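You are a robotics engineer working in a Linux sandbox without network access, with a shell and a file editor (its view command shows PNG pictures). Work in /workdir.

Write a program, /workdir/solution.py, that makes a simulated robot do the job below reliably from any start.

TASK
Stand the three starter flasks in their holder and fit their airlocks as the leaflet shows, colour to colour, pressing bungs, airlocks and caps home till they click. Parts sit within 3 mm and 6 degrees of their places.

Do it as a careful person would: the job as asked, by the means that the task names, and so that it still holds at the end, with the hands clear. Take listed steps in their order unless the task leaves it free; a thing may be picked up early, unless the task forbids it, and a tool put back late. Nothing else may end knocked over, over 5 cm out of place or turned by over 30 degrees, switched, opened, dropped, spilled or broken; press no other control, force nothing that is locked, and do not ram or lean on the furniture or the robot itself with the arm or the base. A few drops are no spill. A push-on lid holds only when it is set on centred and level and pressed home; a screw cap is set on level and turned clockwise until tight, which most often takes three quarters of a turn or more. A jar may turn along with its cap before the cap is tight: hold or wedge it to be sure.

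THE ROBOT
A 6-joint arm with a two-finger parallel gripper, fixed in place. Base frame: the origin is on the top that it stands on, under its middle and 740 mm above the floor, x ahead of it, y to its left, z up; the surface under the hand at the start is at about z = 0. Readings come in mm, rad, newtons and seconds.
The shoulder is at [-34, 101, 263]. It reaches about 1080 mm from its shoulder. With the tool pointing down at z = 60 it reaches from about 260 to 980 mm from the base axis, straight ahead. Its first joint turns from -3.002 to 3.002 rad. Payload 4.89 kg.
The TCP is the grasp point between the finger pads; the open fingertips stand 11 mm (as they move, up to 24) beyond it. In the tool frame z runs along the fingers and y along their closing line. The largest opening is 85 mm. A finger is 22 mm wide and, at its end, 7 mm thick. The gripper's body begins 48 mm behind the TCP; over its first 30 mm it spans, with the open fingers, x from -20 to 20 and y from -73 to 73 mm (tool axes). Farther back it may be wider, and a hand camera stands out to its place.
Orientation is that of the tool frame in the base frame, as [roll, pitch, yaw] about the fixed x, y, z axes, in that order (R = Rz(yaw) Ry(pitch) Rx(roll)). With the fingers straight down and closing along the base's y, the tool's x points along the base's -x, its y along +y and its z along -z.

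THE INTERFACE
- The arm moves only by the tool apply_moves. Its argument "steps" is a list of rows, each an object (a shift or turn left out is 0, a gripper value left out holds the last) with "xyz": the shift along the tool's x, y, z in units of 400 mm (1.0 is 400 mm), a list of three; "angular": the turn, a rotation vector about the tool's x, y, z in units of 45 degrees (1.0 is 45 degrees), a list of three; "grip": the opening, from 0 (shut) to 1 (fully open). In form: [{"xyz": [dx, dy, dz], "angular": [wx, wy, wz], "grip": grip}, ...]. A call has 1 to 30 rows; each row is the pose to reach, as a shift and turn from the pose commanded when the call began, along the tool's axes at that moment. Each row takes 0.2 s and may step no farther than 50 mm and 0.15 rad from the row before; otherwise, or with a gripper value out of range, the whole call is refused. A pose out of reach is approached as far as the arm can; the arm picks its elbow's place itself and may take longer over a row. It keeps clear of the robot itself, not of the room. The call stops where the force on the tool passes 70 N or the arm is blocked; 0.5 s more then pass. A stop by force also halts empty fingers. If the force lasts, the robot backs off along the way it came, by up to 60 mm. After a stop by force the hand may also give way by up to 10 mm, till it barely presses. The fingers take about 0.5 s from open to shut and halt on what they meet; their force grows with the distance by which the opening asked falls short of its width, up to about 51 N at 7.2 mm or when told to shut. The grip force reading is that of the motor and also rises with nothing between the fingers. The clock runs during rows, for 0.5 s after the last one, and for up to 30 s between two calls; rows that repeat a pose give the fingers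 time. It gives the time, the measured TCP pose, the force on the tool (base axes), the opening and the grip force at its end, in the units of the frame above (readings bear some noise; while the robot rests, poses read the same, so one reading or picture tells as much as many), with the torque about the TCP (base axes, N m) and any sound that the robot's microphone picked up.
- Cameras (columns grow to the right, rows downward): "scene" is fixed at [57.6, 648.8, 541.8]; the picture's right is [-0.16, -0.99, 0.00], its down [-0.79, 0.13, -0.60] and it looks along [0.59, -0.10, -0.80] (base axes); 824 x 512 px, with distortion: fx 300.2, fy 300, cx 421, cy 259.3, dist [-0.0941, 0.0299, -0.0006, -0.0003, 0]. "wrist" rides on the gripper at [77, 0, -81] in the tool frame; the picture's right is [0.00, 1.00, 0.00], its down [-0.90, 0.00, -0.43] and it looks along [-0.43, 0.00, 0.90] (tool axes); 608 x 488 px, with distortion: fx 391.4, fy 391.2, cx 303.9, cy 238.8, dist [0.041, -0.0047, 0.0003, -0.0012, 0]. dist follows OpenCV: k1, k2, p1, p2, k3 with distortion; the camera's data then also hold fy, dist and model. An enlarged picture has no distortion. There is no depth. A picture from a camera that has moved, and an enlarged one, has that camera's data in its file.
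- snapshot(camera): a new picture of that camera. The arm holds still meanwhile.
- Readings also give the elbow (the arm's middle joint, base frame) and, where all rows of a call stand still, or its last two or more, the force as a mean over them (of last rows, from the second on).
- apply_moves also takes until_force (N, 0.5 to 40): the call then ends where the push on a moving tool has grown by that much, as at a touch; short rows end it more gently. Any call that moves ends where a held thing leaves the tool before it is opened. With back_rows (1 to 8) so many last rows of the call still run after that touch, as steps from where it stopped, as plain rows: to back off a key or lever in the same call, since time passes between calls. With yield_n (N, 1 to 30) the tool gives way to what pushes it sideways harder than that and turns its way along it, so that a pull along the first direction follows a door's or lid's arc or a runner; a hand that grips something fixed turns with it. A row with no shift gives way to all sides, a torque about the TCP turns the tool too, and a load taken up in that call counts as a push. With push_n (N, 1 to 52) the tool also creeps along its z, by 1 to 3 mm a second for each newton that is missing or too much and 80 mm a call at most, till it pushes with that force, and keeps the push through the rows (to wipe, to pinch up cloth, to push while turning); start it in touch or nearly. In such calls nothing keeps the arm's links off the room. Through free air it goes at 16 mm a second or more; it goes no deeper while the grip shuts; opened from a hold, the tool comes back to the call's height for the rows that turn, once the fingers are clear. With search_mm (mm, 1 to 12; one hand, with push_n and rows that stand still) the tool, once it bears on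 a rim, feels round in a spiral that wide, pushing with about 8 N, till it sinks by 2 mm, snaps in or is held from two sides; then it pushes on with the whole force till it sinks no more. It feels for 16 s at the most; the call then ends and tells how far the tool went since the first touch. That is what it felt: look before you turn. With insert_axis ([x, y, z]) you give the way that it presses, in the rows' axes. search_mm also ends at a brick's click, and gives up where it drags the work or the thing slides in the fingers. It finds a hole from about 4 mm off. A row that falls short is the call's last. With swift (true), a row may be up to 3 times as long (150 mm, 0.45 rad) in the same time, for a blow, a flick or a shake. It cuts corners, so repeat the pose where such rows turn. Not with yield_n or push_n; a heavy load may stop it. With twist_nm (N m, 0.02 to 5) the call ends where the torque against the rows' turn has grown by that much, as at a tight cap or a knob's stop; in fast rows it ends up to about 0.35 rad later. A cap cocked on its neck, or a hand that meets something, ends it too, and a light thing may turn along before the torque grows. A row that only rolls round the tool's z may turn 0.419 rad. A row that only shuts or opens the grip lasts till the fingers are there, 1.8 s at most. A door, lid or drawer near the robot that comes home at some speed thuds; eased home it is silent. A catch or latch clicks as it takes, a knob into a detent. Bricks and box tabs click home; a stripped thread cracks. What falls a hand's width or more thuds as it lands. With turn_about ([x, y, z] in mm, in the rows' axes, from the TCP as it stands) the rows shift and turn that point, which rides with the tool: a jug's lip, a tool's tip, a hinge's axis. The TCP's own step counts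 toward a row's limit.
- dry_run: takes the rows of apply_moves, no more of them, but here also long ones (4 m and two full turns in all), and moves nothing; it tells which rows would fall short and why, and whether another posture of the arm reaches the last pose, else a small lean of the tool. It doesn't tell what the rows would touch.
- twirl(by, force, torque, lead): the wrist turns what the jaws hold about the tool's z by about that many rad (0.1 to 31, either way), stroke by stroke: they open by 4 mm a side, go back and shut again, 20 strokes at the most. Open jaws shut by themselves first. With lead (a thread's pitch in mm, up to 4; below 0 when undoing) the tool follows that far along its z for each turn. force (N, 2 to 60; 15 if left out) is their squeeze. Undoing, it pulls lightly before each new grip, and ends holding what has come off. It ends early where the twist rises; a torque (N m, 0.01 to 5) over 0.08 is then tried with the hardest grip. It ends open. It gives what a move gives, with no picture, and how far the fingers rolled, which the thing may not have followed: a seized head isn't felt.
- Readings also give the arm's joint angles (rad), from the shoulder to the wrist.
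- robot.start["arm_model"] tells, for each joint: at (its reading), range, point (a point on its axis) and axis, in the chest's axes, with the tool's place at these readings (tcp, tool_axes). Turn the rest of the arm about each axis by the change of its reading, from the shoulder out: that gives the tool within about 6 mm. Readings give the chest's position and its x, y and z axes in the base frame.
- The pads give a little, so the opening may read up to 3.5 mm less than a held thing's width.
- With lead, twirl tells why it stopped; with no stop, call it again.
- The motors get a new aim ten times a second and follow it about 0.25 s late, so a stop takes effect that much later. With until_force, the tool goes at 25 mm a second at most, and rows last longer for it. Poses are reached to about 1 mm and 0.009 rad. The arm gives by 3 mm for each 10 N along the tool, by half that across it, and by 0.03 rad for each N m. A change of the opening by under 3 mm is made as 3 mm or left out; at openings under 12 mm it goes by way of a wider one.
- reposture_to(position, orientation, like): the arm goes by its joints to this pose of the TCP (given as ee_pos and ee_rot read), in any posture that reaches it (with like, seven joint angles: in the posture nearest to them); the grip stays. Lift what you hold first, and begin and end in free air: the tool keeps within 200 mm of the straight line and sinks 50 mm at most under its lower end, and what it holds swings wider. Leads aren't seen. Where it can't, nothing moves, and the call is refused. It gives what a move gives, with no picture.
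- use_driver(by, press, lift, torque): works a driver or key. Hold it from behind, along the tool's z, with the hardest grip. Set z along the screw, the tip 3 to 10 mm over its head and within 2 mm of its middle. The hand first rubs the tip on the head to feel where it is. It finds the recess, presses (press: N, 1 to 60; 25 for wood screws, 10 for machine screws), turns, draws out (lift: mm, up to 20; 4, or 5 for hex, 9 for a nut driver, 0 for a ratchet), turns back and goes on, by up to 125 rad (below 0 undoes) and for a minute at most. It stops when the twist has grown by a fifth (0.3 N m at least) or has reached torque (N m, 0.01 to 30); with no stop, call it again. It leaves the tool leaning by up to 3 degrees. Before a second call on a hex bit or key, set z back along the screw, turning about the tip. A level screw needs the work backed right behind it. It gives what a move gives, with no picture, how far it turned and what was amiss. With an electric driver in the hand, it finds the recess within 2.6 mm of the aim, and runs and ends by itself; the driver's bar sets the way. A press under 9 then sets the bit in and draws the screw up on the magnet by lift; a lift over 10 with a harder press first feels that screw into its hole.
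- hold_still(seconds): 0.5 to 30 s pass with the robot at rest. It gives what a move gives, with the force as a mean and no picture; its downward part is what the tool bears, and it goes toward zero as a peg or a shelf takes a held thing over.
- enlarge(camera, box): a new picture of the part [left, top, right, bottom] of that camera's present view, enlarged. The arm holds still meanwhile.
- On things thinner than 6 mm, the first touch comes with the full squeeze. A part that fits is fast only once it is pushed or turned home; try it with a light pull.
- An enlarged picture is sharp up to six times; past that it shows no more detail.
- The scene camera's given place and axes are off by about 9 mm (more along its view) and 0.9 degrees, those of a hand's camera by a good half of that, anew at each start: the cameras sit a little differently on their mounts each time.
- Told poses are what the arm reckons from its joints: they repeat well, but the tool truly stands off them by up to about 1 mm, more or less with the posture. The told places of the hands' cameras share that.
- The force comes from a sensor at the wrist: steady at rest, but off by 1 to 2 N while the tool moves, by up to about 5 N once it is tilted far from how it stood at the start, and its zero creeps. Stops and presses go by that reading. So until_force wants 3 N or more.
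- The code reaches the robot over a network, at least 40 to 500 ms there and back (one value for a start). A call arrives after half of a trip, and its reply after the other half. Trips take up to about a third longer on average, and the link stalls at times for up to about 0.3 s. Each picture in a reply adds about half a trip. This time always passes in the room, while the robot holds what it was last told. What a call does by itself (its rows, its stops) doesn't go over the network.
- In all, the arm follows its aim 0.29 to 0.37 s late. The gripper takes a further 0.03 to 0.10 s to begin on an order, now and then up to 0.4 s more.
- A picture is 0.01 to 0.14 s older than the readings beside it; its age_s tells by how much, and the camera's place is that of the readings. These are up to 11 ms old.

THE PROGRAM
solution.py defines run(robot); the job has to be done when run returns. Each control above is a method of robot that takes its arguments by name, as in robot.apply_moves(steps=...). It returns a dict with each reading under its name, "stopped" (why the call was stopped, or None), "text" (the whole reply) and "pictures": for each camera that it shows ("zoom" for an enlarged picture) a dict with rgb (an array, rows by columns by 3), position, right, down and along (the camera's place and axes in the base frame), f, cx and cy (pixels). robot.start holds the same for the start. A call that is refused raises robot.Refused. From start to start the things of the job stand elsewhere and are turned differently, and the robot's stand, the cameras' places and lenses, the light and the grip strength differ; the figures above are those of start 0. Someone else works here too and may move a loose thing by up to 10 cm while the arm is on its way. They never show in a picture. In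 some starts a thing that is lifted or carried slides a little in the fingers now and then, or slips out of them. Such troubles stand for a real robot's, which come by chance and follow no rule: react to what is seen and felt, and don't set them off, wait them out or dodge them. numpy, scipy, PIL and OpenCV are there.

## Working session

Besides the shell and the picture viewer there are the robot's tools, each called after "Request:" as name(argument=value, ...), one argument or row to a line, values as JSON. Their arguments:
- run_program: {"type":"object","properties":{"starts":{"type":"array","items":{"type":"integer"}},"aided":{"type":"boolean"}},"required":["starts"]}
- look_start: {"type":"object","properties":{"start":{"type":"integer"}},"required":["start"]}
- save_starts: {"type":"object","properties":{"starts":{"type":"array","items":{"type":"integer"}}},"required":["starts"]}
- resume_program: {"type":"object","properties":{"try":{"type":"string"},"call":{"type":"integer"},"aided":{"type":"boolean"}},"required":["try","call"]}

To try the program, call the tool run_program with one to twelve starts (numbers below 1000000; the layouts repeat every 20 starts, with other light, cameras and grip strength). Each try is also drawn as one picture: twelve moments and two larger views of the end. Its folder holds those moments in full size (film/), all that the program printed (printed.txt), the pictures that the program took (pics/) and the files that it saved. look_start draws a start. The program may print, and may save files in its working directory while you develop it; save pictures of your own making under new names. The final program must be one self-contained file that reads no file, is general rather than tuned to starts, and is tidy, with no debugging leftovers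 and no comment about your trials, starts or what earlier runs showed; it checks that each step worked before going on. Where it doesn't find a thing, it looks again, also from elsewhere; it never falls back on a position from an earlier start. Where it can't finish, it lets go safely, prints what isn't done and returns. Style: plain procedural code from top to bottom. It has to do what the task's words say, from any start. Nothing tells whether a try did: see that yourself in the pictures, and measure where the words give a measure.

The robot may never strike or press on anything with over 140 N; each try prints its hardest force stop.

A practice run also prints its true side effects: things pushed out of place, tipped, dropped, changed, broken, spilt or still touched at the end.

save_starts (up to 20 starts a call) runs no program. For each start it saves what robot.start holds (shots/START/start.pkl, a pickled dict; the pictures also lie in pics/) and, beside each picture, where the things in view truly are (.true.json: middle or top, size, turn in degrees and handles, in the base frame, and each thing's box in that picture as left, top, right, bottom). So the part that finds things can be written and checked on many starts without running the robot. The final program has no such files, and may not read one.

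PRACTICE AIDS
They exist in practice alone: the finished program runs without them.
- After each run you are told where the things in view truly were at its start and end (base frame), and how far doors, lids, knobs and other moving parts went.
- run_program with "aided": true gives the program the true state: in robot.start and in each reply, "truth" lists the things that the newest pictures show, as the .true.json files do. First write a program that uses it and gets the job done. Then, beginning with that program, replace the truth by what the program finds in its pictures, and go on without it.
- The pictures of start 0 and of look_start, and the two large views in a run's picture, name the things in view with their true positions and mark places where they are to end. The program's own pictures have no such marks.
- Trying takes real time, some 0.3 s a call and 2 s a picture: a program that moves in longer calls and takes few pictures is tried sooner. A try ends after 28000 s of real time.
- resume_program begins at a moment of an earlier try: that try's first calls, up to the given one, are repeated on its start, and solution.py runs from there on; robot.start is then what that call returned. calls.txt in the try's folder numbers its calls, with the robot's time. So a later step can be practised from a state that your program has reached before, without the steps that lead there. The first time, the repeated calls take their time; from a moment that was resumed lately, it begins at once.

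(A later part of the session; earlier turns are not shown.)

Request:
run_program(
  starts=[1163,1166,1167,1168,1171,1173],
  aided=true,
)

```text
start 1163: the program ran to its end; ended at 632 s after 388 calls; force stops 0; side effects: none; picture: runs/134_start1163/film.png
truly, at the start (base frame, mm): red taped flask middle [322.0, 475.0, 70.0], turned -90.0 degrees; white airlock bell middle [324.0, 753.0, 21.0], turned 43.0 degrees; yellow taped flask middle [42.0, 406.0, 70.0], turned 128.0 degrees; white airlock bell middle [95.0, 698.0, 21.0], turned 109.0 degrees; blue taped flask middle [75.0, 220.0, 70.0], turned -52.0 degrees; white airlock bell middle [342.0, 707.0, 21.0], turned -31.0 degrees; red bung middle [134.0, 807.0, 16.0], turned -111.0 degrees; red banded airlock middle [-160.0, 856.0, 17.0], turned 125.0 degrees; red dust cap middle [84.0, 532.0, 6.0], turned 19.0 degrees; yellow bung middle [237.0, 810.0, 16.0], turned 20.0 degrees; yellow banded airlock middle [-12.0, 569.0, 17.0], turned 172.0 degrees; yellow dust cap middle [368.0, 625.0, 6.0], turned 26.0 degrees; blue bung middle [149.0, 720.0, 16.0], turned -104.0 degrees; blue banded airlock middle [193.0, 609.0, 25.0], turned -94.0 degrees; blue dust cap middle [110.0, 879.0, 6.0], turned 166.0 degrees; airlock stand middle [28.0, 795.0, 18.0], turned 90.0 degrees
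truly, at the end (base frame, mm): red taped flask middle [193.0, 382.0, 76.0], turned -87.0 degrees; white airlock bell middle [193.0, 597.0, 185.0], turned 56.0 degrees; yellow taped flask middle [191.0, 494.0, 78.0], turned 104.0 degrees; white airlock bell middle [192.0, 383.0, 185.0], turned 110.0 degrees; blue taped flask middle [193.0, 598.0, 76.0], turned -58.0 degrees; white airlock bell middle [186.0, 500.0, 187.0], turned -27.0 degrees; red bung middle [193.0, 382.0, 142.0], turned -136.0 degrees; red banded airlock middle [193.0, 382.0, 177.0], turned -30.0 degrees; red dust cap middle [193.0, 382.0, 221.0], turned -12.0 degrees; yellow bung middle [188.0, 497.0, 144.0], turned 14.0 degrees; yellow banded airlock middle [186.0, 500.0, 179.0], turned -31.0 degrees; yellow dust cap middle [184.0, 502.0, 223.0], turned 35.0 degrees; blue bung middle [193.0, 598.0, 142.0], turned -113.0 degrees; blue banded airlock middle [193.0, 598.0, 177.0], turned 6.0 degrees; blue dust cap middle [193.0, 598.0, 221.0], turned 156.0 degrees
INJECT 40 blue flask at [-224.  110.  131.]
blue flask: the arm was stopped on its way (out of reach)
INJECT 117 red flask at [-107.   -0.   77.]
INJECT 314 blue cap at [107.  -0. 251.]
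blue cap: it slipped from the fingers
All three flasks stand in the holder with their airlocks fitted.
The yellow flask leans by 4.4 degrees in its pocket; its middle is 4.5 mm off its place.

start 1166: the program ran to its end; ended at 629 s after 388 calls; force stops 0; side effects: none; picture: runs/134_start1166/film.png
truly, at the start (base frame, mm): red taped flask middle [333.0, 206.0, 70.0], turned 11.0 degrees; white airlock bell middle [-22.0, 423.0, 21.0], turned -48.0 degrees; yellow taped flask middle [24.0, 334.0, 70.0], turned 62.0 degrees; white airlock bell middle [192.0, 873.0, 21.0], turned 149.0 degrees; blue taped flask middle [287.0, 358.0, 70.0], turned -100.0 degrees; white airlock bell middle [35.0, 720.0, 21.0], turned 130.0 degrees; red bung middle [204.0, 798.0, 16.0], turned -149.0 degrees; red banded airlock middle [125.0, 655.0, 26.0], turned -53.0 degrees; red dust cap middle [293.0, 503.0, 6.0], turned -152.0 degrees; yellow bung middle [327.0, 653.0, 16.0], turned 158.0 degrees; yellow banded airlock middle [30.0, 650.0, 17.0], turned 78.0 degrees; yellow dust cap middle [7.0, 558.0, 6.0], turned 113.0 degrees; blue bung middle [90.0, 796.0, 16.0], turned 156.0 degrees; blue banded airlock middle [-49.0, 657.0, 17.0], turned -154.0 degrees; blue dust cap middle [-98.0, 870.0, 6.0], turned 167.0 degrees
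truly, at the end (base frame, mm): red taped flask middle [143.0, 432.0, 76.0], turned -16.0 degrees; white airlock bell middle [143.0, 432.0, 185.0], turned -67.0 degrees; yellow taped flask middle [142.0, 544.0, 79.0], turned 100.0 degrees; white airlock bell middle [139.0, 555.0, 187.0], turned 147.0 degrees; blue taped flask middle [143.0, 648.0, 76.0], turned -80.0 degrees; white airlock bell middle [143.0, 648.0, 185.0], turned 126.0 degrees; red bung middle [143.0, 432.0, 142.0], turned -158.0 degrees; red banded airlock middle [143.0, 432.0, 177.0], turned 22.0 degrees; red dust cap middle [143.0, 432.0, 221.0], turned -144.0 degrees; yellow bung middle [140.0, 549.0, 145.0], turned 176.0 degrees; yellow banded airlock middle [139.0, 552.0, 180.0], turned -126.0 degrees; yellow dust cap middle [137.0, 555.0, 223.0], turned 128.0 degrees; blue bung middle [143.0, 648.0, 142.0], turned 150.0 degrees; blue banded airlock middle [143.0, 648.0, 177.0], turned -16.0 degrees; blue dust cap middle [143.0, 648.0, 221.0], turned 144.0 degrees
INJECT 69 yellow flask at [ 4.  2. 88.]
INJECT 74 yellow flask at [ 5.  3. 88.]
INJECT 203 red airlock at [  16. -246.   48.]
red airlock: it slipped from the fingers
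INJECT 267 yellow bell at [ 13.   4. 219.]
bell: it slipped from the fingers
All three flasks stand in the holder with their airlocks fitted.
The yellow flask leans by 5.0 degrees in its pocket; its middle is 4.8 mm off its place.

start 1167: the program ran to its end; ended at 617 s after 379 calls; force stops 0; side effects: none; picture: runs/134_start1167/film.png
truly, at the start (base frame, mm): red taped flask middle [281.0, 426.0, 70.0], turned 117.0 degrees; white airlock bell middle [317.0, 689.0, 21.0], turned -64.0 degrees; yellow taped flask middle [107.0, 292.0, 70.0], turned 91.0 degrees; white airlock bell middle [211.0, 817.0, 21.0], turned -80.0 degrees; blue taped flask middle [-5.0, 458.0, 70.0], turned 36.0 degrees; white airlock bell middle [-199.0, 721.0, 21.0], turned 72.0 degrees; red bung middle [230.0, 573.0, 17.0], turned -34.0 degrees; red banded airlock middle [292.0, 773.0, 17.0], turned 173.0 degrees; red dust cap middle [-3.0, 696.0, 6.0], turned 165.0 degrees; yellow bung middle [25.0, 980.0, 16.0], turned -142.0 degrees; yellow banded airlock middle [-118.0, 904.0, 17.0], turned 152.0 degrees; yellow dust cap middle [109.0, 761.0, 6.0], turned -109.0 degrees; blue bung middle [95.0, 886.0, 16.0], turned 71.0 degrees; blue banded airlock middle [18.0, 599.0, 17.0], turned -93.0 degrees; blue dust cap middle [116.0, 964.0, 6.0], turned -55.0 degrees; airlock leaflet middle [-182.0, 436.0, 133.0], turned 90.0 degrees
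truly, at the end (base frame, mm): red taped flask middle [143.0, 432.0, 76.0], turned 130.0 degrees; white airlock bell middle [142.0, 649.0, 185.0], turned -47.0 degrees; yellow taped flask middle [141.0, 543.0, 78.0], turned 14.0 degrees; white airlock bell middle [143.0, 432.0, 185.0], turned -109.0 degrees; blue taped flask middle [143.0, 648.0, 76.0], turned 31.0 degrees; white airlock bell middle [136.0, 552.0, 187.0], turned 61.0 degrees; red bung middle [143.0, 432.0, 142.0], turned -4.0 degrees; red banded airlock middle [143.0, 432.0, 177.0], turned 127.0 degrees; red dust cap middle [143.0, 432.0, 221.0], turned 149.0 degrees; yellow bung middle [138.0, 547.0, 144.0], turned -78.0 degrees; yellow banded airlock middle [136.0, 549.0, 179.0], turned 16.0 degrees; yellow dust cap middle [134.0, 552.0, 223.0], turned -117.0 degrees; blue bung middle [143.0, 648.0, 142.0], turned 65.0 degrees; blue banded airlock middle [143.0, 648.0, 177.0], turned 163.0 degrees; blue dust cap middle [143.0, 648.0, 221.0], turned 20.0 degrees
INJECT 65 red flask at [-114. -139.  152.]
red flask: the arm was stopped on its way (out of reach)
INJECT 192 red airlock at [  55. -142.  186.]
red airlock: the arm was stopped on its way (out of reach)
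INJECT 276 red bell at [-111.   -1.  216.]
bell: it slipped from the fingers
All three flasks stand in the holder with their airlocks fitted.
The yellow flask leans by 4.4 degrees in its pocket; its middle is 4.3 mm off its place.

start 1168: the program ran to its end; ended at 631 s after 398 calls; force stops 0; side effects: none; picture: runs/134_start1168/film.png
truly, at the start (base frame, mm): red taped flask middle [379.0, 250.0, 70.0], turned 128.0 degrees; white airlock bell middle [457.0, 625.0, 21.0], turned -138.0 degrees; yellow taped flask middle [366.0, 503.0, 70.0], turned -70.0 degrees; white airlock bell middle [252.0, 796.0, 21.0], turned -71.0 degrees; blue taped flask middle [161.0, 291.0, 70.0], turned 110.0 degrees; white airlock bell middle [155.0, 526.0, 21.0], turned -86.0 degrees; red bung middle [138.0, 661.0, 16.0], turned 129.0 degrees; red banded airlock middle [-11.0, 883.0, 17.0], turned 166.0 degrees; red dust cap middle [60.0, 650.0, 6.0], turned 88.0 degrees; yellow bung middle [467.0, 899.0, 16.0], turned 46.0 degrees; yellow banded airlock middle [160.0, 779.0, 17.0], turned 161.0 degrees; yellow dust cap middle [411.0, 824.0, 6.0], turned -69.0 degrees; blue bung middle [82.0, 495.0, 16.0], turned -35.0 degrees; blue banded airlock middle [420.0, 728.0, 17.0], turned -93.0 degrees; blue dust cap middle [374.0, 642.0, 6.0], turned 82.0 degrees
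truly, at the end (base frame, mm): red taped flask middle [243.0, 431.0, 76.0], turned 149.0 degrees; white airlock bell middle [242.0, 649.0, 185.0], turned -116.0 degrees; yellow taped flask middle [241.0, 544.0, 78.0], turned -53.0 degrees; white airlock bell middle [236.0, 554.0, 187.0], turned -70.0 degrees; blue taped flask middle [241.0, 648.0, 76.0], turned 59.0 degrees; white airlock bell middle [244.0, 430.0, 185.0], turned -125.0 degrees; red bung middle [243.0, 431.0, 142.0], turned 115.0 degrees; red banded airlock middle [243.0, 431.0, 177.0], turned 37.0 degrees; red dust cap middle [243.0, 431.0, 221.0], turned 49.0 degrees; yellow bung middle [239.0, 549.0, 144.0], turned 92.0 degrees; yellow banded airlock middle [237.0, 552.0, 179.0], turned -22.0 degrees; yellow dust cap middle [236.0, 555.0, 223.0], turned -69.0 degrees; blue bung middle [241.0, 648.0, 142.0], turned -44.0 degrees; blue banded airlock middle [241.0, 648.0, 177.0], turned 5.0 degrees; blue dust cap middle [241.0, 648.0, 221.0], turned 90.0 degrees
INJECT 53 yellow flask at [ 3.  3. 94.]
INJECT 56 yellow flask at [ 5.  3. 94.]
INJECT 78 red flask at [-109.    1.   97.]
red flask: it did not go in
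yellow bung: the fingers did not take it
INJECT 244 blue bell at [108.   1. 217.]
bell: it slipped from the fingers
All three flasks stand in the holder with their airlocks fitted.
The yellow flask leans by 4.4 degrees in its pocket; its middle is 5.1 mm off its place.

start 1171: the program ran to its end; ended at 759 s after 384 calls; force stops 0; side effects: none; picture: runs/134_start1171/film.png
truly, at the start (base frame, mm): red taped flask middle [346.0, 290.0, 70.0], turned 133.0 degrees; white airlock bell middle [424.0, 857.0, 21.0], turned -48.0 degrees; yellow taped flask middle [209.0, 281.0, 70.0], turned -107.0 degrees; white airlock bell middle [358.0, 523.0, 21.0], turned 24.0 degrees; blue taped flask middle [91.0, 414.0, 70.0], turned -64.0 degrees; white airlock bell middle [147.0, 758.0, 21.0], turned 144.0 degrees; red bung middle [275.0, 769.0, 16.0], turned 56.0 degrees; red banded airlock middle [299.0, 847.0, 17.0], turned 89.0 degrees; red dust cap middle [491.0, 767.0, 6.0], turned -154.0 degrees; yellow bung middle [128.0, 697.0, 16.0], turned -120.0 degrees; yellow banded airlock middle [242.0, 538.0, 26.0], turned -23.0 degrees; yellow dust cap middle [194.0, 846.0, 6.0], turned -81.0 degrees; blue bung middle [263.0, 942.0, 16.0], turned 147.0 degrees; blue banded airlock middle [167.0, 626.0, 24.0], turned 104.0 degrees; blue dust cap middle [407.0, 655.0, 6.0], turned -141.0 degrees; airlock leaflet middle [-86.0, 542.0, 133.0], turned 88.0 degrees
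truly, at the end (base frame, mm): red taped flask middle [243.0, 432.0, 76.0], turned 150.0 degrees; white airlock bell middle [243.0, 648.0, 185.0], turned 0.0 degrees; yellow taped flask middle [241.0, 543.0, 78.0], turned -31.0 degrees; white airlock bell middle [236.0, 549.0, 187.0], turned 34.0 degrees; blue taped flask middle [243.0, 648.0, 76.0], turned -97.0 degrees; white airlock bell middle [243.0, 433.0, 185.0], turned 148.0 degrees; red bung middle [243.0, 432.0, 142.0], turned 46.0 degrees; red banded airlock middle [243.0, 432.0, 177.0], turned 32.0 degrees; red dust cap middle [243.0, 432.0, 221.0], turned -150.0 degrees; yellow bung middle [237.0, 547.0, 144.0], turned -122.0 degrees; yellow banded airlock middle [235.0, 549.0, 179.0], turned -155.0 degrees; yellow dust cap middle [233.0, 551.0, 223.0], turned -59.0 degrees; blue bung middle [243.0, 648.0, 142.0], turned -133.0 degrees; blue banded airlock middle [243.0, 648.0, 177.0], turned 53.0 degrees; blue dust cap middle [243.0, 648.0, 221.0], turned -134.0 degrees; airlock leaflet middle [-86.0, 542.0, 133.0], turned 88.0 degrees
yellow flask: the fingers did not take it
INJECT 119 red flask at [-108.    0.   77.]
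INJECT 130 red flask at [-108.    1.   88.]
All three flasks stand in the holder with their airlocks fitted.
The yellow flask leans by 4.6 degrees in its pocket; its middle is 4.5 mm off its place.

start 1173: the program ran to its end; ended at 754 s after 476 calls; force stops 0; side effects: none; picture: runs/134_start1173/film.png
truly, at the start (base frame, mm): red taped flask middle [454.0, -373.0, 70.0], turned 126.0 degrees; white airlock bell middle [853.0, -164.0, 21.0], turned 16.0 degrees; yellow taped flask middle [347.0, -58.0, 70.0], turned 53.0 degrees; white airlock bell middle [583.0, -59.0, 21.0], turned -167.0 degrees; blue taped flask middle [249.0, -245.0, 70.0], turned -23.0 degrees; white airlock bell middle [861.0, -274.0, 21.0], turned 100.0 degrees; red bung middle [680.0, -389.0, 16.0], turned 139.0 degrees; red banded airlock middle [658.0, -45.0, 17.0], turned -41.0 degrees; red dust cap middle [663.0, -299.0, 6.0], turned -72.0 degrees; yellow bung middle [824.0, -409.0, 16.0], turned 103.0 degrees; yellow banded airlock middle [691.0, -133.0, 17.0], turned 74.0 degrees; yellow dust cap middle [779.0, -340.0, 6.0], turned 35.0 degrees; blue bung middle [728.0, -211.0, 16.0], turned -170.0 degrees; blue banded airlock middle [806.0, -90.0, 17.0], turned 172.0 degrees; blue dust cap middle [841.0, 59.0, 6.0], turned -59.0 degrees; airlock leaflet middle [487.0, 129.0, 133.0], turned -4.0 degrees
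truly, at the end (base frame, mm): red taped flask middle [382.0, -193.0, 76.0], turned 131.0 degrees; white airlock bell middle [501.0, -186.0, 187.0], turned -5.0 degrees; yellow taped flask middle [494.0, -191.0, 78.0], turned 14.0 degrees; white airlock bell middle [597.0, -193.0, 185.0], turned -167.0 degrees; blue taped flask middle [598.0, -192.0, 76.0], turned 55.0 degrees; white airlock bell middle [381.0, -194.0, 185.0], turned -52.0 degrees; red bung middle [382.0, -193.0, 142.0], turned 177.0 degrees; red banded airlock middle [382.0, -193.0, 177.0], turned -119.0 degrees; red dust cap middle [382.0, -193.0, 221.0], turned -64.0 degrees; yellow bung middle [498.0, -189.0, 144.0], turned 111.0 degrees; yellow banded airlock middle [500.0, -187.0, 179.0], turned -48.0 degrees; yellow dust cap middle [503.0, -185.0, 223.0], turned 35.0 degrees; blue bung middle [598.0, -192.0, 142.0], turned -170.0 degrees; blue banded airlock middle [598.0, -192.0, 177.0], turned -135.0 degrees; blue dust cap middle [598.0, -192.0, 221.0], turned -43.0 degrees
INJECT 46 yellow flask at [  4.   5. 100.]
yellow flask: it did not go in
yellow flask: it did not go in
yellow flask: it did not go in
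INJECT 185 yellow airlock at [ 85.  76. 279.]
yellow airlock: the arm was stopped on its way (out of reach)
INJECT 298 yellow bell at [ 10.   6. 219.]
bell: it slipped from the fingers
All three flasks stand in the holder with their airlocks fitted.
The yellow flask leans by 4.6 degrees in its pocket; its middle is 4.6 mm off its place.
```

```bash
cd /workdir; cat build.sh; cat tmp/x_inject.py; ls runs | tail -5; wc -l dev/*
```

```text
#!/bin/bash
# build.sh            -> final program
# build.sh V [RESUME] [EXTRA] -> with development hooks
cd /workdir
cat dev/p1_geometry.py dev/p2_motion.py dev/p3_vision.py dev/p4_plan.py dev/p5_job.py > solution.py
if [ -n "$1" ]; then
  echo -e "\nVERBOSE = $1\nRESUME = '$2'" >> solution.py
  cat dev/dev.py >> solution.py
  if [ -n "$3" ]; then cat $3 >> solution.py; fi
fi
python -c "import ast;ast.parse(open('solution.py').read())"
J=types.SimpleNamespace(rng=None,n=0,last=None)
_send=send
def send(poses,**options):
    if J.rng is None: J.rng=np.random.default_rng(int(abs(S.p.sum()*10)+S.robot.start['pictures']['wrist']['rgb'].sum()%9973))
    if (S.held is not None and not options and len(poses)>=2 and S.opening==0 and J.n<4 and S.width>8 and S.held['kind'] in KINDS
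            and (S.held['kind']!='flask' or S.held['o'][2]<70) and J.rng.random()<0.075):
        k=J.rng.integers(1,len(poses)+1); _send(poses[:k]); J.n+=1; J.last=S.held
        say(0,'INJECT',D.calls,S.held['colour'],S.held['kind'],'at',to_local(S.holder,middle_of(S.held)).round())
        S.opening=S.width+16; _send([(S.aim_p,S.aim_R)]*3); S.opening=0; _send([(S.aim_p,S.aim_R)]*3)
        return False
    return _send(poses,**options)
KINDS=STEPS
wrap('search',after=lambda out,part,*a: say(1,'  FOUND',D.calls,part['state'],err(part)))
134_start1166
134_start1167
134_start1168
134_start1171
134_start1173
    79 dev/base0.py
   127 dev/dev.py
    20 dev/e1.py
    44 dev/e2.py
    19 dev/e3.py
   309 dev/p1_geometry.py
   203 dev/p2_motion.py
   568 dev/p3_vision.py
   232 dev/p4_plan.py
   658 dev/p5_job.py
    38 dev/survey0.py
    34 dev/x_exp.py
    36 dev/x_shapes.py
     3 dev/x_survey.py
  2370 total
```

```bash
cd /workdir; sed -e "s/KINDS=STEPS/KINDS=('bung','cap','bell','airlock')/" -e "s/J.rng.random()<0.075/J.rng.random()<(0.16 if S.held['kind']=='bung' else 0.05 if S.held['kind']=='airlock' else 0.10)/" tmp/x_inject.py > tmp/x_inject2.py; cat tmp/x_inject2.py | head -8; ./build.sh 0 "" tmp/x_inject2.py; cat dev/p5_job.py
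```

```text
J=types.SimpleNamespace(rng=None,n=0,last=None)
_send=send
def send(poses,**options):
    if J.rng is None: J.rng=np.random.default_rng(int(abs(S.p.sum()*10)+S.robot.start['pictures']['wrist']['rgb'].sum()%9973))
    if (S.held is not None and not options and len(poses)>=2 and S.opening==0 and J.n<4 and S.width>8 and S.held['kind'] in KINDS
            and (S.held['kind']!='flask' or S.held['o'][2]<70) and J.rng.random()<(0.16 if S.held['kind']=='bung' else 0.05 if S.held['kind']=='airlock' else 0.10)):
        k=J.rng.integers(1,len(poses)+1); _send(poses[:k]); J.n+=1; J.last=S.held
        say(0,'INJECT',D.calls,S.held['colour'],S.held['kind'],'at',to_local(S.holder,middle_of(S.held)).round())


# ---------------------------------------------------------------- looking about

# Places on the bench, in the holder's axes, whose views together cover it.
BENCH_VIEWS = ((-240, -130), (30, -140), (300, -130), (300, 210), (30, 130), (-240, 210))
SEEN = 0.3  # the least likeness of a part that is where it is thought to be


def view(target, distance, earlier=(), along=None):
    """A list with a picture of a place, taken from another side than the earlier ones; empty if there is no way."""
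    sides = [unit(camera(pic)[0] - target) for pic in earlier]
    for nearness in (1, 0.8):
        try:
            travel(*viewpoint(target, nearness * distance, sides, along))
        except Trouble:
            continue
        return [take_picture()]
    return []


def view_bench(earlier=()):
    places = [to_world(S.holder, (x, y, 0)) for x, y in BENCH_VIEWS]
    pics = []
    while places:
        nearest = int(np.argmin([np.linalg.norm(place - S.p) for place in places]))
        pics += view(places.pop(nearest), 480, earlier)
    return pics


def locate_holder():
    """Find the holder from afar, with either camera and from ever higher up, and then from close by."""
    for attempt in range(6):
        name = ("scene", "wrist")[attempt % 2]
        slide(np.r_[S.p[:2], max(S.p[2], 360 + 20 * attempt)], step=ROW_MM)
        far = classify(prepare(S.robot.snapshot(camera=name)["pictures"][name], name == "wrist"), S.cast)
        fit, S.holder = find_holder([far])
        if fit > 0.1:
            adjust([far], [on_table(S.holder)], (4, 3, 2))
            close = view(S.holder["o"], 480)
            fit, S.holder = find_holder(close or [far], cell=5.0)
            if fit > 0.25:
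                adjust(close or [far], [on_table(S.holder, 20)], (14, 8, 4) if close else (4, 3, 2))
                return close
    raise Trouble("the holder was not found")


def calibrate_camera(pics):
    """Find how the camera sits on the hand from views of the holder; begin anew from other guesses while few edges fit."""
    first, fits = dict(S.holder), []
    for attempt in range(10):
        S.mount = S.random.normal(size=6) * MOUNT_DOUBT * (attempt > 0)
        S.holder.update(first)
        fitting = adjust(pics, [on_table(S.holder)], (22, 14, 8, 6, 3, 2), calibrate=True)[0]
        fits.append((fitting, S.mount, dict(S.holder)))
        if fitting > 180 * len(pics):
            break
    _, S.mount, S.holder = max(fits, key=lambda fit: fit[0])
    S.mount_slack = 2.0


def survey():
    """Find the holder, the parts and the fixtures, and how the camera sits on the hand."""
    close = locate_holder()
    S.doubt = 15.0
    wide = view_bench()
    for _ in range(2):
        close += view(S.holder["o"], 340, close)
    pics = wide + close
    if len(pics) < 2:
        raise Trouble("the arm could not look over the bench")
    S.cast = measure_cast(pics)
    for pic in pics:
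        classify(pic, S.cast)
    calibrate_camera(pics)
    find_fixtures(pics)
    S.parts = [dict(new_thing(kind, colour, S.holder["o"], np.eye(3)), state="lost", failures=0, moves=0)
               for kind in ("flask", "bung", "cap", "airlock", "bell") for colour in COLOURS]
    found = [part for part in S.parts if find_part(pics, part)]
    adjust(pics, [on_table(S.holder)] + [at_rest(part) for part in found], (4, 3, 2), calibrate=True)
    if len(found) < len(S.parts):
        pics += view_bench(wide)
        for part in S.parts:
            if part["state"] == "lost":
                find_part(pics, part)
    S.keep_out, S.doubt = BENCH_GEAR, 0.0


def look_along(part):
    """See which way round a bell or a cap is, from one of its ends."""
    if part["kind"] in ("bell", "cap"):
        for pic in view(middle_of(part), 280, along=axis_of(part)):
            adjust([pic], [at_rest(part)], (10, 5, 3, 2))
            tell_ends(pic, part)


def search(part, fallen=True):
    """Look for a part round the place where it was, on its seat if it was over that, and then all over the bench."""
    last, part["state"] = middle_of(part), "lost"
    pics = []
    for distance in (400, 340, 440):
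        pics += view(last * (1, 1, 0), distance, pics)
        if len(pics) > 1 and find_part(pics, part, last, fallen):
            break
    else:
        over_seat = np.linalg.norm(to_local(seat_of(part), last)[:2]) < 50
        if not (over_seat and find_on_seat(part) or find_part(view_bench(pics) + pics, part, None, True)):
            raise Trouble("it was not found")
    if part["state"] == "fitted":
        centre_bell(part)
    else:
        look_along(part)


def shows_bell(pics, seat):
    """Whether the white top of a bell shows inside an airlock; it stands out most in blue light."""
    rings = to_world(seat, [circle(r, length_of(seat), 24) for r in (1.5, 3, 4.5, 6, 15)])
    blue = np.array([sample(pic["rgb"], project(pic, rings))[..., 2] for pic in pics])
    return np.percentile(blue[:, :-1], 15) > min(1.14 * np.median(blue[:, -1]), 238)


def bell_offset(part):
    """How far a bell stands off the middle of its airlock, in an enlarged view down that; None if it doesn't show."""
    seat = seat_of(part)
    for pic in (pic for distance in (200, 240, 175) for pic in view(on_axis(seat, 50), distance, along=axis_of(seat))):
        box = np.tile(project(pic, on_axis(seat, 50)), 2) + (-65, -52, 65, 52)
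        box = np.clip(box, 0, np.tile(pic["outside"].shape[::-1], 2)).astype(int).tolist()
        zoom = prepare(S.robot.enlarge(camera="wrist", box=box)["pictures"]["zoom"], True)
        rim = find_circles(zoom, seat, ((17.05, ENTRY["bell"], 1),), 25)[1]
        fit, top = find_circles(zoom, dict(seat, o=seat["o"] + rim), ((9, 42, 1), (11, 40, 1), (8, 42, -1), (10, 41, -1)), 8)
        glaring = np.median(sample(zoom["rgb"], project(zoom, to_world(seat, circle(5, 42, 24)))[None])) > 248
        if fit > (0.58 if glaring else 0.95):  # a glare hides the inner one of its two edges
            for thing in column(part["colour"]):
                thing["o"] = thing["o"] + rim
            return top
    return None


def find_on_seat(part):
    """See whether a part has dropped onto its own seat."""
    if part["kind"] == "flask" or part_named(STEPS[STEPS.index(part["kind"]) - 1], part["colour"])["state"] != "fitted":
        return False
    seat = seat_of(part)
    pics = view(on_axis(seat, length_of(seat)), 240)
    if part["kind"] == "bell":
        part.update(seat, state="fitted" if pics and shows_bell(pics, seat) else "lost")
    elif pics:
        pics += view(middle_of(seat), 240, pics)
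        part.update(seat, o=on_axis(seat, ENTRY[part["kind"]] / 2), state="seated")
        adjust(pics, [freedom([part], part["o"], seat["R"], (1, 1, 6), (0.05, 0.05, 0))], (16, 8, 4, 2))
        if to_local(seat, part["o"])[2] < -8 or min(colour_shown(pic, part) for pic in pics) < 0.3:
            part["state"] = "lost"
    return part["state"] != "lost"


def look_again(part, sightings=1):
    """See in a new picture whether a loose part is still where it was seen, and else find it anew.

    The more often it was seen there, the less likeness it takes to believe that."""
    pics, before = [take_picture()], dict(part)

    def has_stayed():
        return all(np.linalg.norm(on_axis(part, h) - on_axis(before, h)) < 5 for h in (0, length_of(part)))

    adjust(pics, [at_rest(part)], (12, 6, 3, 2))
    if weigh(*likeness(pics, part)) < SEEN - 0.12 * sightings * has_stayed():
        part.update(before)
        fallen = part["kind"] != "airlock" and not is_upright(part)
        if fallen or not find_part(pics, part, middle_of(part)):
            search(part, fallen)
            return False
    if has_stayed():
        tell_ends(pics[0], part)
    return has_stayed()


def measure_column(pics, colour, lean=0.003):
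    parts = column(colour)
    adjust(pics, [freedom(parts, parts[0]["o"], np.eye(3), (0.7, 0.7, 0.2), (lean, lean, 0))], (8, 4, 2, 2))


def look_at_load(part, goal):
    """Measure in one picture how the held part sits in the fingers and where the things stand that it goes into.

    That it has slid or swung between the fingers is believed only where this fits the picture clearly better."""
    pics, start, grip = [take_picture()], dict(part), on_axis(part, S.grasp["height"])
    guesses = [(0 * UP, 0, 1)] + [(-2 * UP, swing, 0.95 if S.grasp["tries"] > 1 else 0.77) for swing in (0.14, -0.14)]
    if part["kind"] != "flask" or unit(camera(pics[0])[0] - grip) @ axis_of(part) < 0.9:  # down a neck no height shows
        guesses += [(-drop * UP, 0, 0.92) for drop in (5, 10)] + [(depth * S.R[:, 2], 0, 0.85) for depth in (7, -7)]
    fits = []
    for slip, swing, belief in guesses:
        pivot, twist, shift = grip + slip, turn(swing * S.R[:, 1]), 3 if slip.any() else 1.5
        part.update(o=pivot + twist @ (start["o"] - grip), R=twist @ start["R"])
        group = freedom([part], pivot, S.R, (shift, 0.5, shift), (0.005, 0.06 if swing else 0.005, 0.005))
        fits.append((belief * (adjust(pics, [group], (12, 6, 3, 2))[0] + 20), dict(part)))
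    part.update(max(fits, key=lambda fit: fit[0])[1])
    S.grasp.update(o=(part["o"] - S.p) @ S.R, R=S.R.T @ part["R"])
    if goal["state"] == "fitted" and part["kind"] != "flask":
        measure_column(pics, part["colour"])


# ---------------------------------------------------------------- handling

GIVE = np.array([0.2, 0.2, 0.4])  # mm for each N, along the tool's axes
ENTRY = {"flask": 16.0, "bung": 20.0, "airlock": 28.0, "bell": 60.0, "cap": 9.0}  # how far a part goes into or over its seat
PLAY = {"bung": 2.0, "airlock": 1.1, "cap": 0.9}  # how far off its seat a part still finds its way
PRESS = 62.0  # the hardest push for a click


def fills_hand(grasp):
    return max(grasp["width"] - 12, 4) < S.width < grasp["width"] + 5


def check_hold():
    if not fills_hand(S.grasp):
        raise Trouble("it slipped from the fingers")


def back_off():
    """Leave the close quarters that the hand has gone into."""
    way, S.way_out = S.way_out, None
    if way is not None:
        slide(S.aim_p + way, step=17)


def pick_up(part, goals):
    """Take a part in a grasp that suits one of the goals; gives that goal."""
    for sightings in range(1, 7):
        plan = plan_move(part, goals)
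        if plan is None:
            raise Trouble("there is no room to take it")
        grasp, pick, goal = plan
        p, R = hand_pose(part, grasp, pick["spin"])
        S.opening = pick["opening"]
        travel(p + pick["away"], R)
        if look_again(part, sightings):
            break
    else:
        raise Trouble("it is not where it was seen")
    p, R = hand_pose(part, grasp, pick["spin"])
    steer(p + 0.5 * pick["away"], R, step=18)
    S.way_out = pick["away"]
    if not steer(p, R, until_force=8):
        raise Trouble("the fingers met something")
    set_opening(0)
    if not fills_hand(grasp):
        set_opening(pick["opening"])
        raise Trouble("the fingers did not take it")
    shift, twist = (p - S.p) @ S.R * (1, 0, 1), turn(turn_vector(S.R.T @ R) * (0, 1, 0))  # the pads set the rest right
    S.grasp = dict(grasp, o=twist @ grasp["o"] + shift, R=twist @ grasp["R"], tries=0, origin=dict(part))
    S.held, S.way_out, part["state"] = part, HOVER * pick["out"], "held"
    back_off()
    check_hold()
    return goal


def bring(pose, *heights, **options):
    """Take the held part straight to one height over a pose after the other, with the least turn of the hand."""
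    R = align(axis_of(S.held), axis_of(pose)) @ S.R
    out = axis_of(pose) if pose["state"] == "fitted" else UP
    poses = [(S.aim_p, S.aim_R)]
    for height in heights:
        p = pose["o"] + height * out - R @ S.grasp["o"]
        poses += straight(*poses[-1], p + S.aim_p - S.p, R @ S.R.T @ S.aim_R, 20)
    return send(poses[1:], **options)


def carry(part, goal):
    """Bring the held part over its goal, true to it by sight; gives the pose at which to let go, and the way off."""
    S.grasp["tries"] += 1
    for _ in range(4 if goal["state"] == "fitted" else 1):
        pose = release_pose(S.grasp, seat_of(part) if goal["state"] == "fitted" else goal)
        place = plan_reach(part, pose, S.grasp)
        if place is None:
            raise Trouble("there is no room to put it down")
        p, R = hand_pose(pose, S.grasp, place["spin"])
        travel(p + HOVER * place["out"], R)
        check_hold()
        before = part["o"]
        look_at_load(part, goal)
        if np.linalg.norm(part["o"] - before) < 5:
            break
    S.way_out = HOVER * place["out"]
    return release_pose(S.grasp, seat_of(part) if goal["state"] == "fitted" else goal), place


def height_over(pose):
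    return (S.held["o"] - pose["o"]) @ axis_of(pose)


def press(seat, rest):
    """Press along a seat's axis, harder step by step and with no force across it, till it clicks."""
    axis = axis_of(seat)
    for force in np.linspace(0, PRESS, 9)[1:]:
        if S.clicked or not slide(S.aim_p + S.R @ (GIVE * ((S.force - rest - force * axis) @ S.R))):
            break
        if S.held is not None and not S.clicked and (S.force - rest) @ axis > 13 and height_over(seat) > 9:
            raise Trouble("it did not go in")


def feel_in(part, seat):
    """Lower the held part into its seat. Where it meets the rim, try the likeliest spot that is left."""
    entry, play = ENTRY[part["kind"]], PLAY[part["kind"]]
    grid = grid_of((-8, -4), (8.1, 4.1), 0, 1 / 3).reshape(-1, 3)
    chances = np.exp(-np.linalg.norm(grid / (1.5, 0.8, 1), axis=1))  # the fingers hold it truest along their closing line
    nearby = np.exp(-(np.linalg.norm(grid[:, None] - grid, axis=-1) / play) ** 4)
    spots = seat["o"] + grid[:, :2] @ [np.cross(S.R[:, 1], axis_of(seat)), S.R[:, 1]]
    for _ in range(12):
        spot = dict(seat, o=spots[np.argmax(nearby @ chances)])
        bring(spot, height_over(seat) + 1.5, height_over(seat) + 1, -6, until_force=5)
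        check_hold()
        if S.clicked or height_over(seat) < entry - 4:
            return
        if height_over(seat) > entry + 6:
            break
        chances *= 1 - 0.9 * nearby[np.linalg.norm(spots - part["o"], axis=1).argmin()]
    raise Trouble("it did not go in")


def settle(seat):
    """A flask has sixteen flats and sinks deepest at one turn for each: set it down at several turns to find that.

    Where it has to lean, its foot is swung to the pocket's wall on the low side as it goes down."""
    axis, pivot, p, R = axis_of(seat), S.held["o"], S.aim_p, S.aim_R
    swing = turn(0.35 * np.cross(axis, UP))

    def height_at(spin, deepest):
        twist = turn(spin * axis)
        turned, lifted = pivot + twist @ (p - pivot), S.aim_p + (p - S.aim_p) @ axis * axis
        send([(lifted, S.aim_R)] * 2 + straight(lifted, S.aim_R, turned, twist @ R, 20)
             + [(turned - depth * axis, twist @ R) for depth in (0, 7, 12)]
             + [(turned - depth * axis, swing @ twist @ R) for depth in (13, 15, 18, deepest, deepest)])
        check_hold()
        return height_over(seat)

    for sweep in range(3):
        spins, heights = (np.array([-3, -1, 1, 3]) + sweep % 2) * np.pi / 64, []
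        for spin in spins:
            heights.append(height_at(spin, 19))
            if axis[2] > 0.999 and len(heights) > 1 and max(heights[-2:]) < min(heights[-2:] + [1]) + 0.4:
                return  # twice it came down equally far: it stands on the pocket's floor
        for spin in (np.angle(-np.array(heights) @ np.exp(16j * spins)) / 16, spins[np.argmin(heights)]):
            if height_at(spin, 21) < min(heights) + 0.5:
                return


def hang_bell(part, pose):
    """Lower a bell into its airlock and true it up there: it lands without a hop only if it falls square.

    The hand turns in coarse steps, so it is rocked a little till it comes to rest true."""
    if not (bring(seat_of(part), ENTRY["bell"] + 4, 40, until_force=4) and bring(pose, 3, until_force=4)):
        return
    for attempt in range(30):
        error = np.cross(axis_of(part), axis_of(pose))
        if np.linalg.norm(error) < 0.0012 + 0.0001 * attempt:
            break
        R = turn(error / (1.5 + attempt / 2)) @ S.aim_R
        send([(S.aim_p, turn(0.03 * unit(S.random.normal(size=3))) @ R), (S.aim_p, R)])
    slide(S.aim_p + pose["o"] - part["o"], until_force=4)


def walk_bell(part, offset, shift, uphill):
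    """Shift a bell in its airlock as one walks a barrel: the edge of one fingertip tips it and turns it about its rim."""
    seat, (p, R) = seat_of(part), plan_walk(part, shift, uphill)
    axis, S.opening = axis_of(seat), ONE_FINGER
    aside = unit(np.cross(np.cross(R[:, 1], axis), axis))  # the way in which it is tipped
    travel(p + HOVER * axis, R)
    steer(p + 22 * axis, R)
    rest, S.way_out = S.force, HOVER * axis
    if steer(p + 5 * axis, R, until_force=3) and steer(p + axis, R, until_force=3):
        for _ in range(9):
            if (S.force - rest) @ axis < 2:
                slide(S.aim_p - 0.7 * axis)
        rim, p, R = seat["o"] + offset + 11 * aside, S.aim_p + 1.6 * aside, S.aim_R
        twists = turn(np.outer((0, 0.25, 0.5, 0.75, 1, 1), np.cross(shift, aside) @ axis / 11 * axis))
        send([(p - 0.8 * aside, R)] + [(rim + twist @ (p - rim), twist @ R) for twist in twists])
        slide(S.aim_p - 1.6 * aside + 1.5 * axis, step=0.7)
    back_off()


def centre_bell(part):
    """A bell lies loose in its airlock: bring it to the middle if it has landed well off that."""
    for attempt in range(6):
        offset = bell_offset(part)
        if offset is None or np.linalg.norm(offset) < 1.7 + 0.15 * attempt:
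            return
        walk_bell(part, offset, -2.7 * unit(offset), uphill=attempt % 3 < 2)
    raise Trouble("it may stand off the middle of its airlock")


def flask_offset(flask):
    """How far a flask's foot stands off the middle of its pocket, seen against the holder in the same pictures."""
    pics = view(on_axis(flask, 40), 300)
    pics += view(on_axis(flask, 40), 300, pics)
    if not pics:
        raise Trouble("there is no place to look at it from")
    parts = freedom(column(flask["colour"]), flask["o"], np.eye(3), (2, 2, 0.2), (0.002, 0.002, 0))
    adjust(pics, [on_table(S.holder, 0.7), parts], (8, 4, 2, 2))
    return (flask["o"] - to_world(S.holder, (pocket_x(flask["colour"]), 0, 0))) * (1, 1, 0)


def centre_flask(flask):
    """Pressing parts onto a flask can shift it into a corner of its pocket: slide it back, each time a little farther."""
    for attempt in range(5):
        offset = flask_offset(flask)
        if np.linalg.norm(offset) < 2:
            return
        p, R, way, away = plan_push(flask, -offset)
        start, S.opening = p - (np.linalg.norm(offset) + 3) * way, 0.0
        travel(start + away, R)
        steer(start + 0.3 * away, R, step=18)
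        S.way_out = away
        if steer(start, R, until_force=4):
            steer(p + (0.5 + 0.7 * attempt) * way, R, step=1, until_force=6)
        slide(S.aim_p - 3 * way, step=1)
        back_off()
    raise Trouble("it may stand off the middle of its pocket")


def lower():
    """Lower the held part plumb till it touches."""
    slide(S.aim_p - (to_world(S.held, skin(S.held))[:, 2].min() + 8) * UP, step=17, until_force=4)


def let_go(place):
    """Open the fingers and draw back."""
    S.held["state"] = "loose"
    S.held = S.grasp = None
    set_opening(place["opening"])
    S.way_out = place["away"]
    back_off()


def check_column(part):
    """See that a part stands where it belongs, on a flask that stands in its pocket."""
    kind, part["state"] = part["kind"], "fitted"
    pics, expected = [take_picture()], middle_of(part)
    measure_column(pics, part["colour"], {"flask": 0.008, "bung": 0.02}.get(kind, 0.003))
    if kind == "flask" and np.linalg.norm(middle_of(part) - expected) > min(3 + part["failures"], 6):
        part["state"] = "loose"
        raise Trouble("it does not stand well in its pocket")
    if not (shows_bell(pics, part) if kind == "bell" else colour_shown(pics[0], part) > 0.2):
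        part["state"] = "loose"
        raise Trouble("it is not to be seen in its place")


def fit(part):
    """Take a part to its seat, press it home and check it."""
    kind = part["kind"]
    if S.held is None:
        pick_up(part, [seat_of(part)])
    seat, place = carry(part, seat_of(part))
    bring(seat_of(part), ENTRY[kind] + 5)
    rest, S.clicked = S.force, False
    if kind == "bell":
        hang_bell(part, seat)
    elif kind == "flask":
        if not bring(seat, ENTRY[kind] + 4, ENTRY[kind] - 5, until_force=8):
            raise Trouble("it did not go in")
        bring(seat, ENTRY[kind])
        settle(seat)
    else:
        feel_in(part, seat)
        press(seat, rest)
    if kind != "bell":
        slide(S.p)  # ease off without dragging it aside
    check_hold()
    if kind == "bell" and height_over(seat) > 4:
        raise Trouble("it did not go in")
    let_go(place)
    part.update(seat_of(part), state="seated")
    if kind in ("flask", "bell") or S.clicked:
        check_column(part)
    if kind == "bell":
        centre_bell(part)


def press_down(part):
    """Press a part that is seen to rest on its seat home with the fingertips."""
    part["state"] = "lost"
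    if not find_on_seat(part):
        raise Trouble("it is not on its seat")
    seat = seat_of(part)
    pushes = grasps_for(part, [(HOLDS[part["kind"]][0][0], length_of(part), 0, (0, 12, 24, 36, 48), 0)])
    ways = [(push, way) for push in pushes if (way := plan_reach(part, seat, push))]
    if not ways:
        raise Trouble("there is no room to press it")
    push, way = min(ways, key=lambda pair: pair[0]["cost"] + pair[1]["cost"])
    p, R = hand_pose(seat, push, way["spin"])
    S.opening = 25.0
    travel(p + HOVER * axis_of(seat), R)
    rest, S.clicked, S.way_out = S.force, False, way["away"]
    steer(p - 5 * axis_of(seat), R, until_force=5)
    press(seat, rest)
    slide(S.p + 6 * axis_of(seat))
    back_off()
    if not S.clicked:
        raise Trouble("it did not click")
    part.update(seat)
    check_column(part)


def move_aside(part):
    """Put a part down on a free spot of the table, or else back where it was taken from."""
    spots = free_spots(part)
    if S.held is None:
        spots = [pick_up(part, spots)]
    ways = [(spot, dict(spot, o=spot["o"] + lift * UP)) for lift in (0, 10) for spot in spots + [S.grasp["origin"]]]
    spot, over = next((way for way in ways if plan_reach(part, way[1], S.grasp)), ways[0])
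    _, place = carry(part, over)
    if angle_between(axis_of(part), axis_of(spot)) < 0.15:  # the hand has no room to follow a wider swing
        bring(spot, 26)
    lower()
    check_hold()
    let_go(place)
    part.update(spot, failures=part["failures"], moves=part["moves"] + 1)
    look_again(part)
    look_along(part)


def make_room(part):
    """Move a part aside if that is easy, and else the nearest loose one that can be taken."""
    part["failures"] += 1
    gaps = [(distance_to(part, to_world(other, skin(other))).min(), other) for other in S.parts
            if other["state"] == "loose" and other is not part and other["moves"] < 2]
    neighbours = [(other, np.inf) for gap, other in sorted(gaps, key=lambda pair: pair[0]) if gap < 70]
    for other, most in [(part, 140)] + neighbours + [(part, np.inf)]:
        if plan_move(other, free_spots(other), most) is not None:
            return move_aside(other)
    raise Trouble("there is no room to take it")


def recover(part):
    """After a step has failed, get the hand clear; a part that it doesn't hold has to be looked for anew."""
    if S.held is not None and not fills_hand(S.grasp):
        part, S.held, S.grasp = S.held, None, None
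        S.way_out = 40 * UP
    back_off()
    if S.held is None and part["state"] not in ("seated", "fitted"):
        part["state"] = "lost"


# ---------------------------------------------------------------- the job

TRIES = 10
FAULTS = (Trouble, ValueError, cv2.error)  # a measurement can also fail for want of anything to measure


def begin(robot):
    S.robot, S.held, S.grasp, S.way_out, S.clicked, S.opening = robot, None, None, None, False, 85.0
    S.fixtures, S.parts, S.faces = [], [], {}
    S.keep_out, S.doubt = BENCH_GEAR + UNSEEN, 35.0  # the doubt about where the wall is
    S.mount, S.mount_slack, S.cast = np.zeros(6), 7.0, np.zeros((2, 2))
    S.random = np.random.default_rng(0)
    note(robot.start)
    S.aim_p, S.aim_R = S.p, S.R
    wrist = robot.start["pictures"]["wrist"]
    S.camera_place = (np.array(wrist["position"]) - S.p) @ S.R
    S.camera_axes = turn(turn_vector(np.array([wrist["right"], wrist["down"], wrist["along"]]) @ S.R))


def given_up(part):
    """Whether this part, or one that goes under it, has failed too often."""
    return any(other["colour"] == part["colour"] and other["state"] != "fitted" and other["failures"] >= TRIES
               and STEPS.index(other["kind"]) <= STEPS.index(part["kind"]) for other in S.parts)


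def next_part():
    """The part to fit next: of the first step that isn't done, the one whose seat is farthest off."""
    for kind in STEPS:
        waiting = [part for part in S.parts if part["kind"] == kind and part["state"] != "fitted" and not given_up(part)]
        if waiting:
            return max(waiting, key=lambda part: (part["state"] in ("held", "seated"), np.linalg.norm(seat_of(part)["o"][:2])))
    return None


def work():
    """Fit one part after the other, and deal with whatever comes between."""
    for _ in range(100):
        part = next_part()
        if part is None and S.held is None or S.held is not None and S.held["failures"] > TRIES + 2:
            return
        lost = [other for other in S.parts if other["state"] == "lost" and not given_up(other)]
        blocking = [other for other in S.parts if other["state"] == "loose" and other["failures"] < TRIES
                    and is_in_the_way(other)]
        if S.held is not None:
            again = S.held is part and not blocking and S.grasp["tries"] < 3 and S.grasp["firm"]
            part, action = S.held, fit if again else move_aside
        elif lost:
            part, action = lost[0], search
        elif part["state"] == "seated":
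            action = press_down
        elif blocking:
            part, action = blocking[0], make_room
        else:
            plan = plan_move(part, [seat_of(part)], np.inf if part["failures"] else 200)
            action = make_room if plan is None or part["failures"] % 5 == 4 else fit
        try:
            action(part)
        except FAULTS as trouble:
            print(f"{name_of(part)}: {trouble}")
            part["failures"] += 1
            recover(part)


def standing_flasks():
    return [part for part in S.parts if (part["kind"], part["state"]) == ("flask", "fitted")]


def true_up():
    """See to it that the flasks that stand plumb are still in the middle of their pockets."""
    for flask in standing_flasks():
        if axis_of(flask)[2] > 0.999 and S.held is None:
            try:
                centre_flask(flask)
            except FAULTS as trouble:
                print(f"{name_of(flask)}: {trouble}")
                back_off()


def finish():
    """Set down whatever is still held, take the hand clear and look the work over."""
    if S.held is not None:
        lower()
        let_go({"opening": 70, "away": -STAND_OFF * S.R[:, 2]})
    pics = view(on_axis(S.holder, 150), 430)
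    if not pics:
        slide(S.aim_p + 100 * UP)
    for colour in COLOURS:
        if pics and column(colour):
            measure_column(pics, colour)
            top = max(column(colour), key=lambda part: part["o"][2])
            if colour_shown(pics[0], top) < 0.2:
                top["state"] = "lost"


def report():
    left = [f"{colour} {kind}" for kind in STEPS for colour in COLOURS
            if not S.parts or part_named(kind, colour)["state"] != "fitted"]
    print("Not done: " + ", ".join(left) if left else "All three flasks stand in the holder with their airlocks fitted.")
    for flask in standing_flasks():
        place = to_world(S.holder, (pocket_x(flask["colour"]), 0, POCKET_FLOOR + length_of(flask) / 2))
        off, lean = np.linalg.norm(middle_of(flask) - place), np.degrees(angle_between(axis_of(flask), UP))
        if off > 3:
            print(f"The {name_of(flask)} leans by {lean:.1f} degrees in its pocket; its middle is {off:.1f} mm off its place.")


def run(robot):
    begin(robot)
    try:
        survey()
        work()
        true_up()
    except FAULTS as trouble:
        print(f"Stopped: {trouble}.")
    if S.parts:
        finish()
    report()
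```

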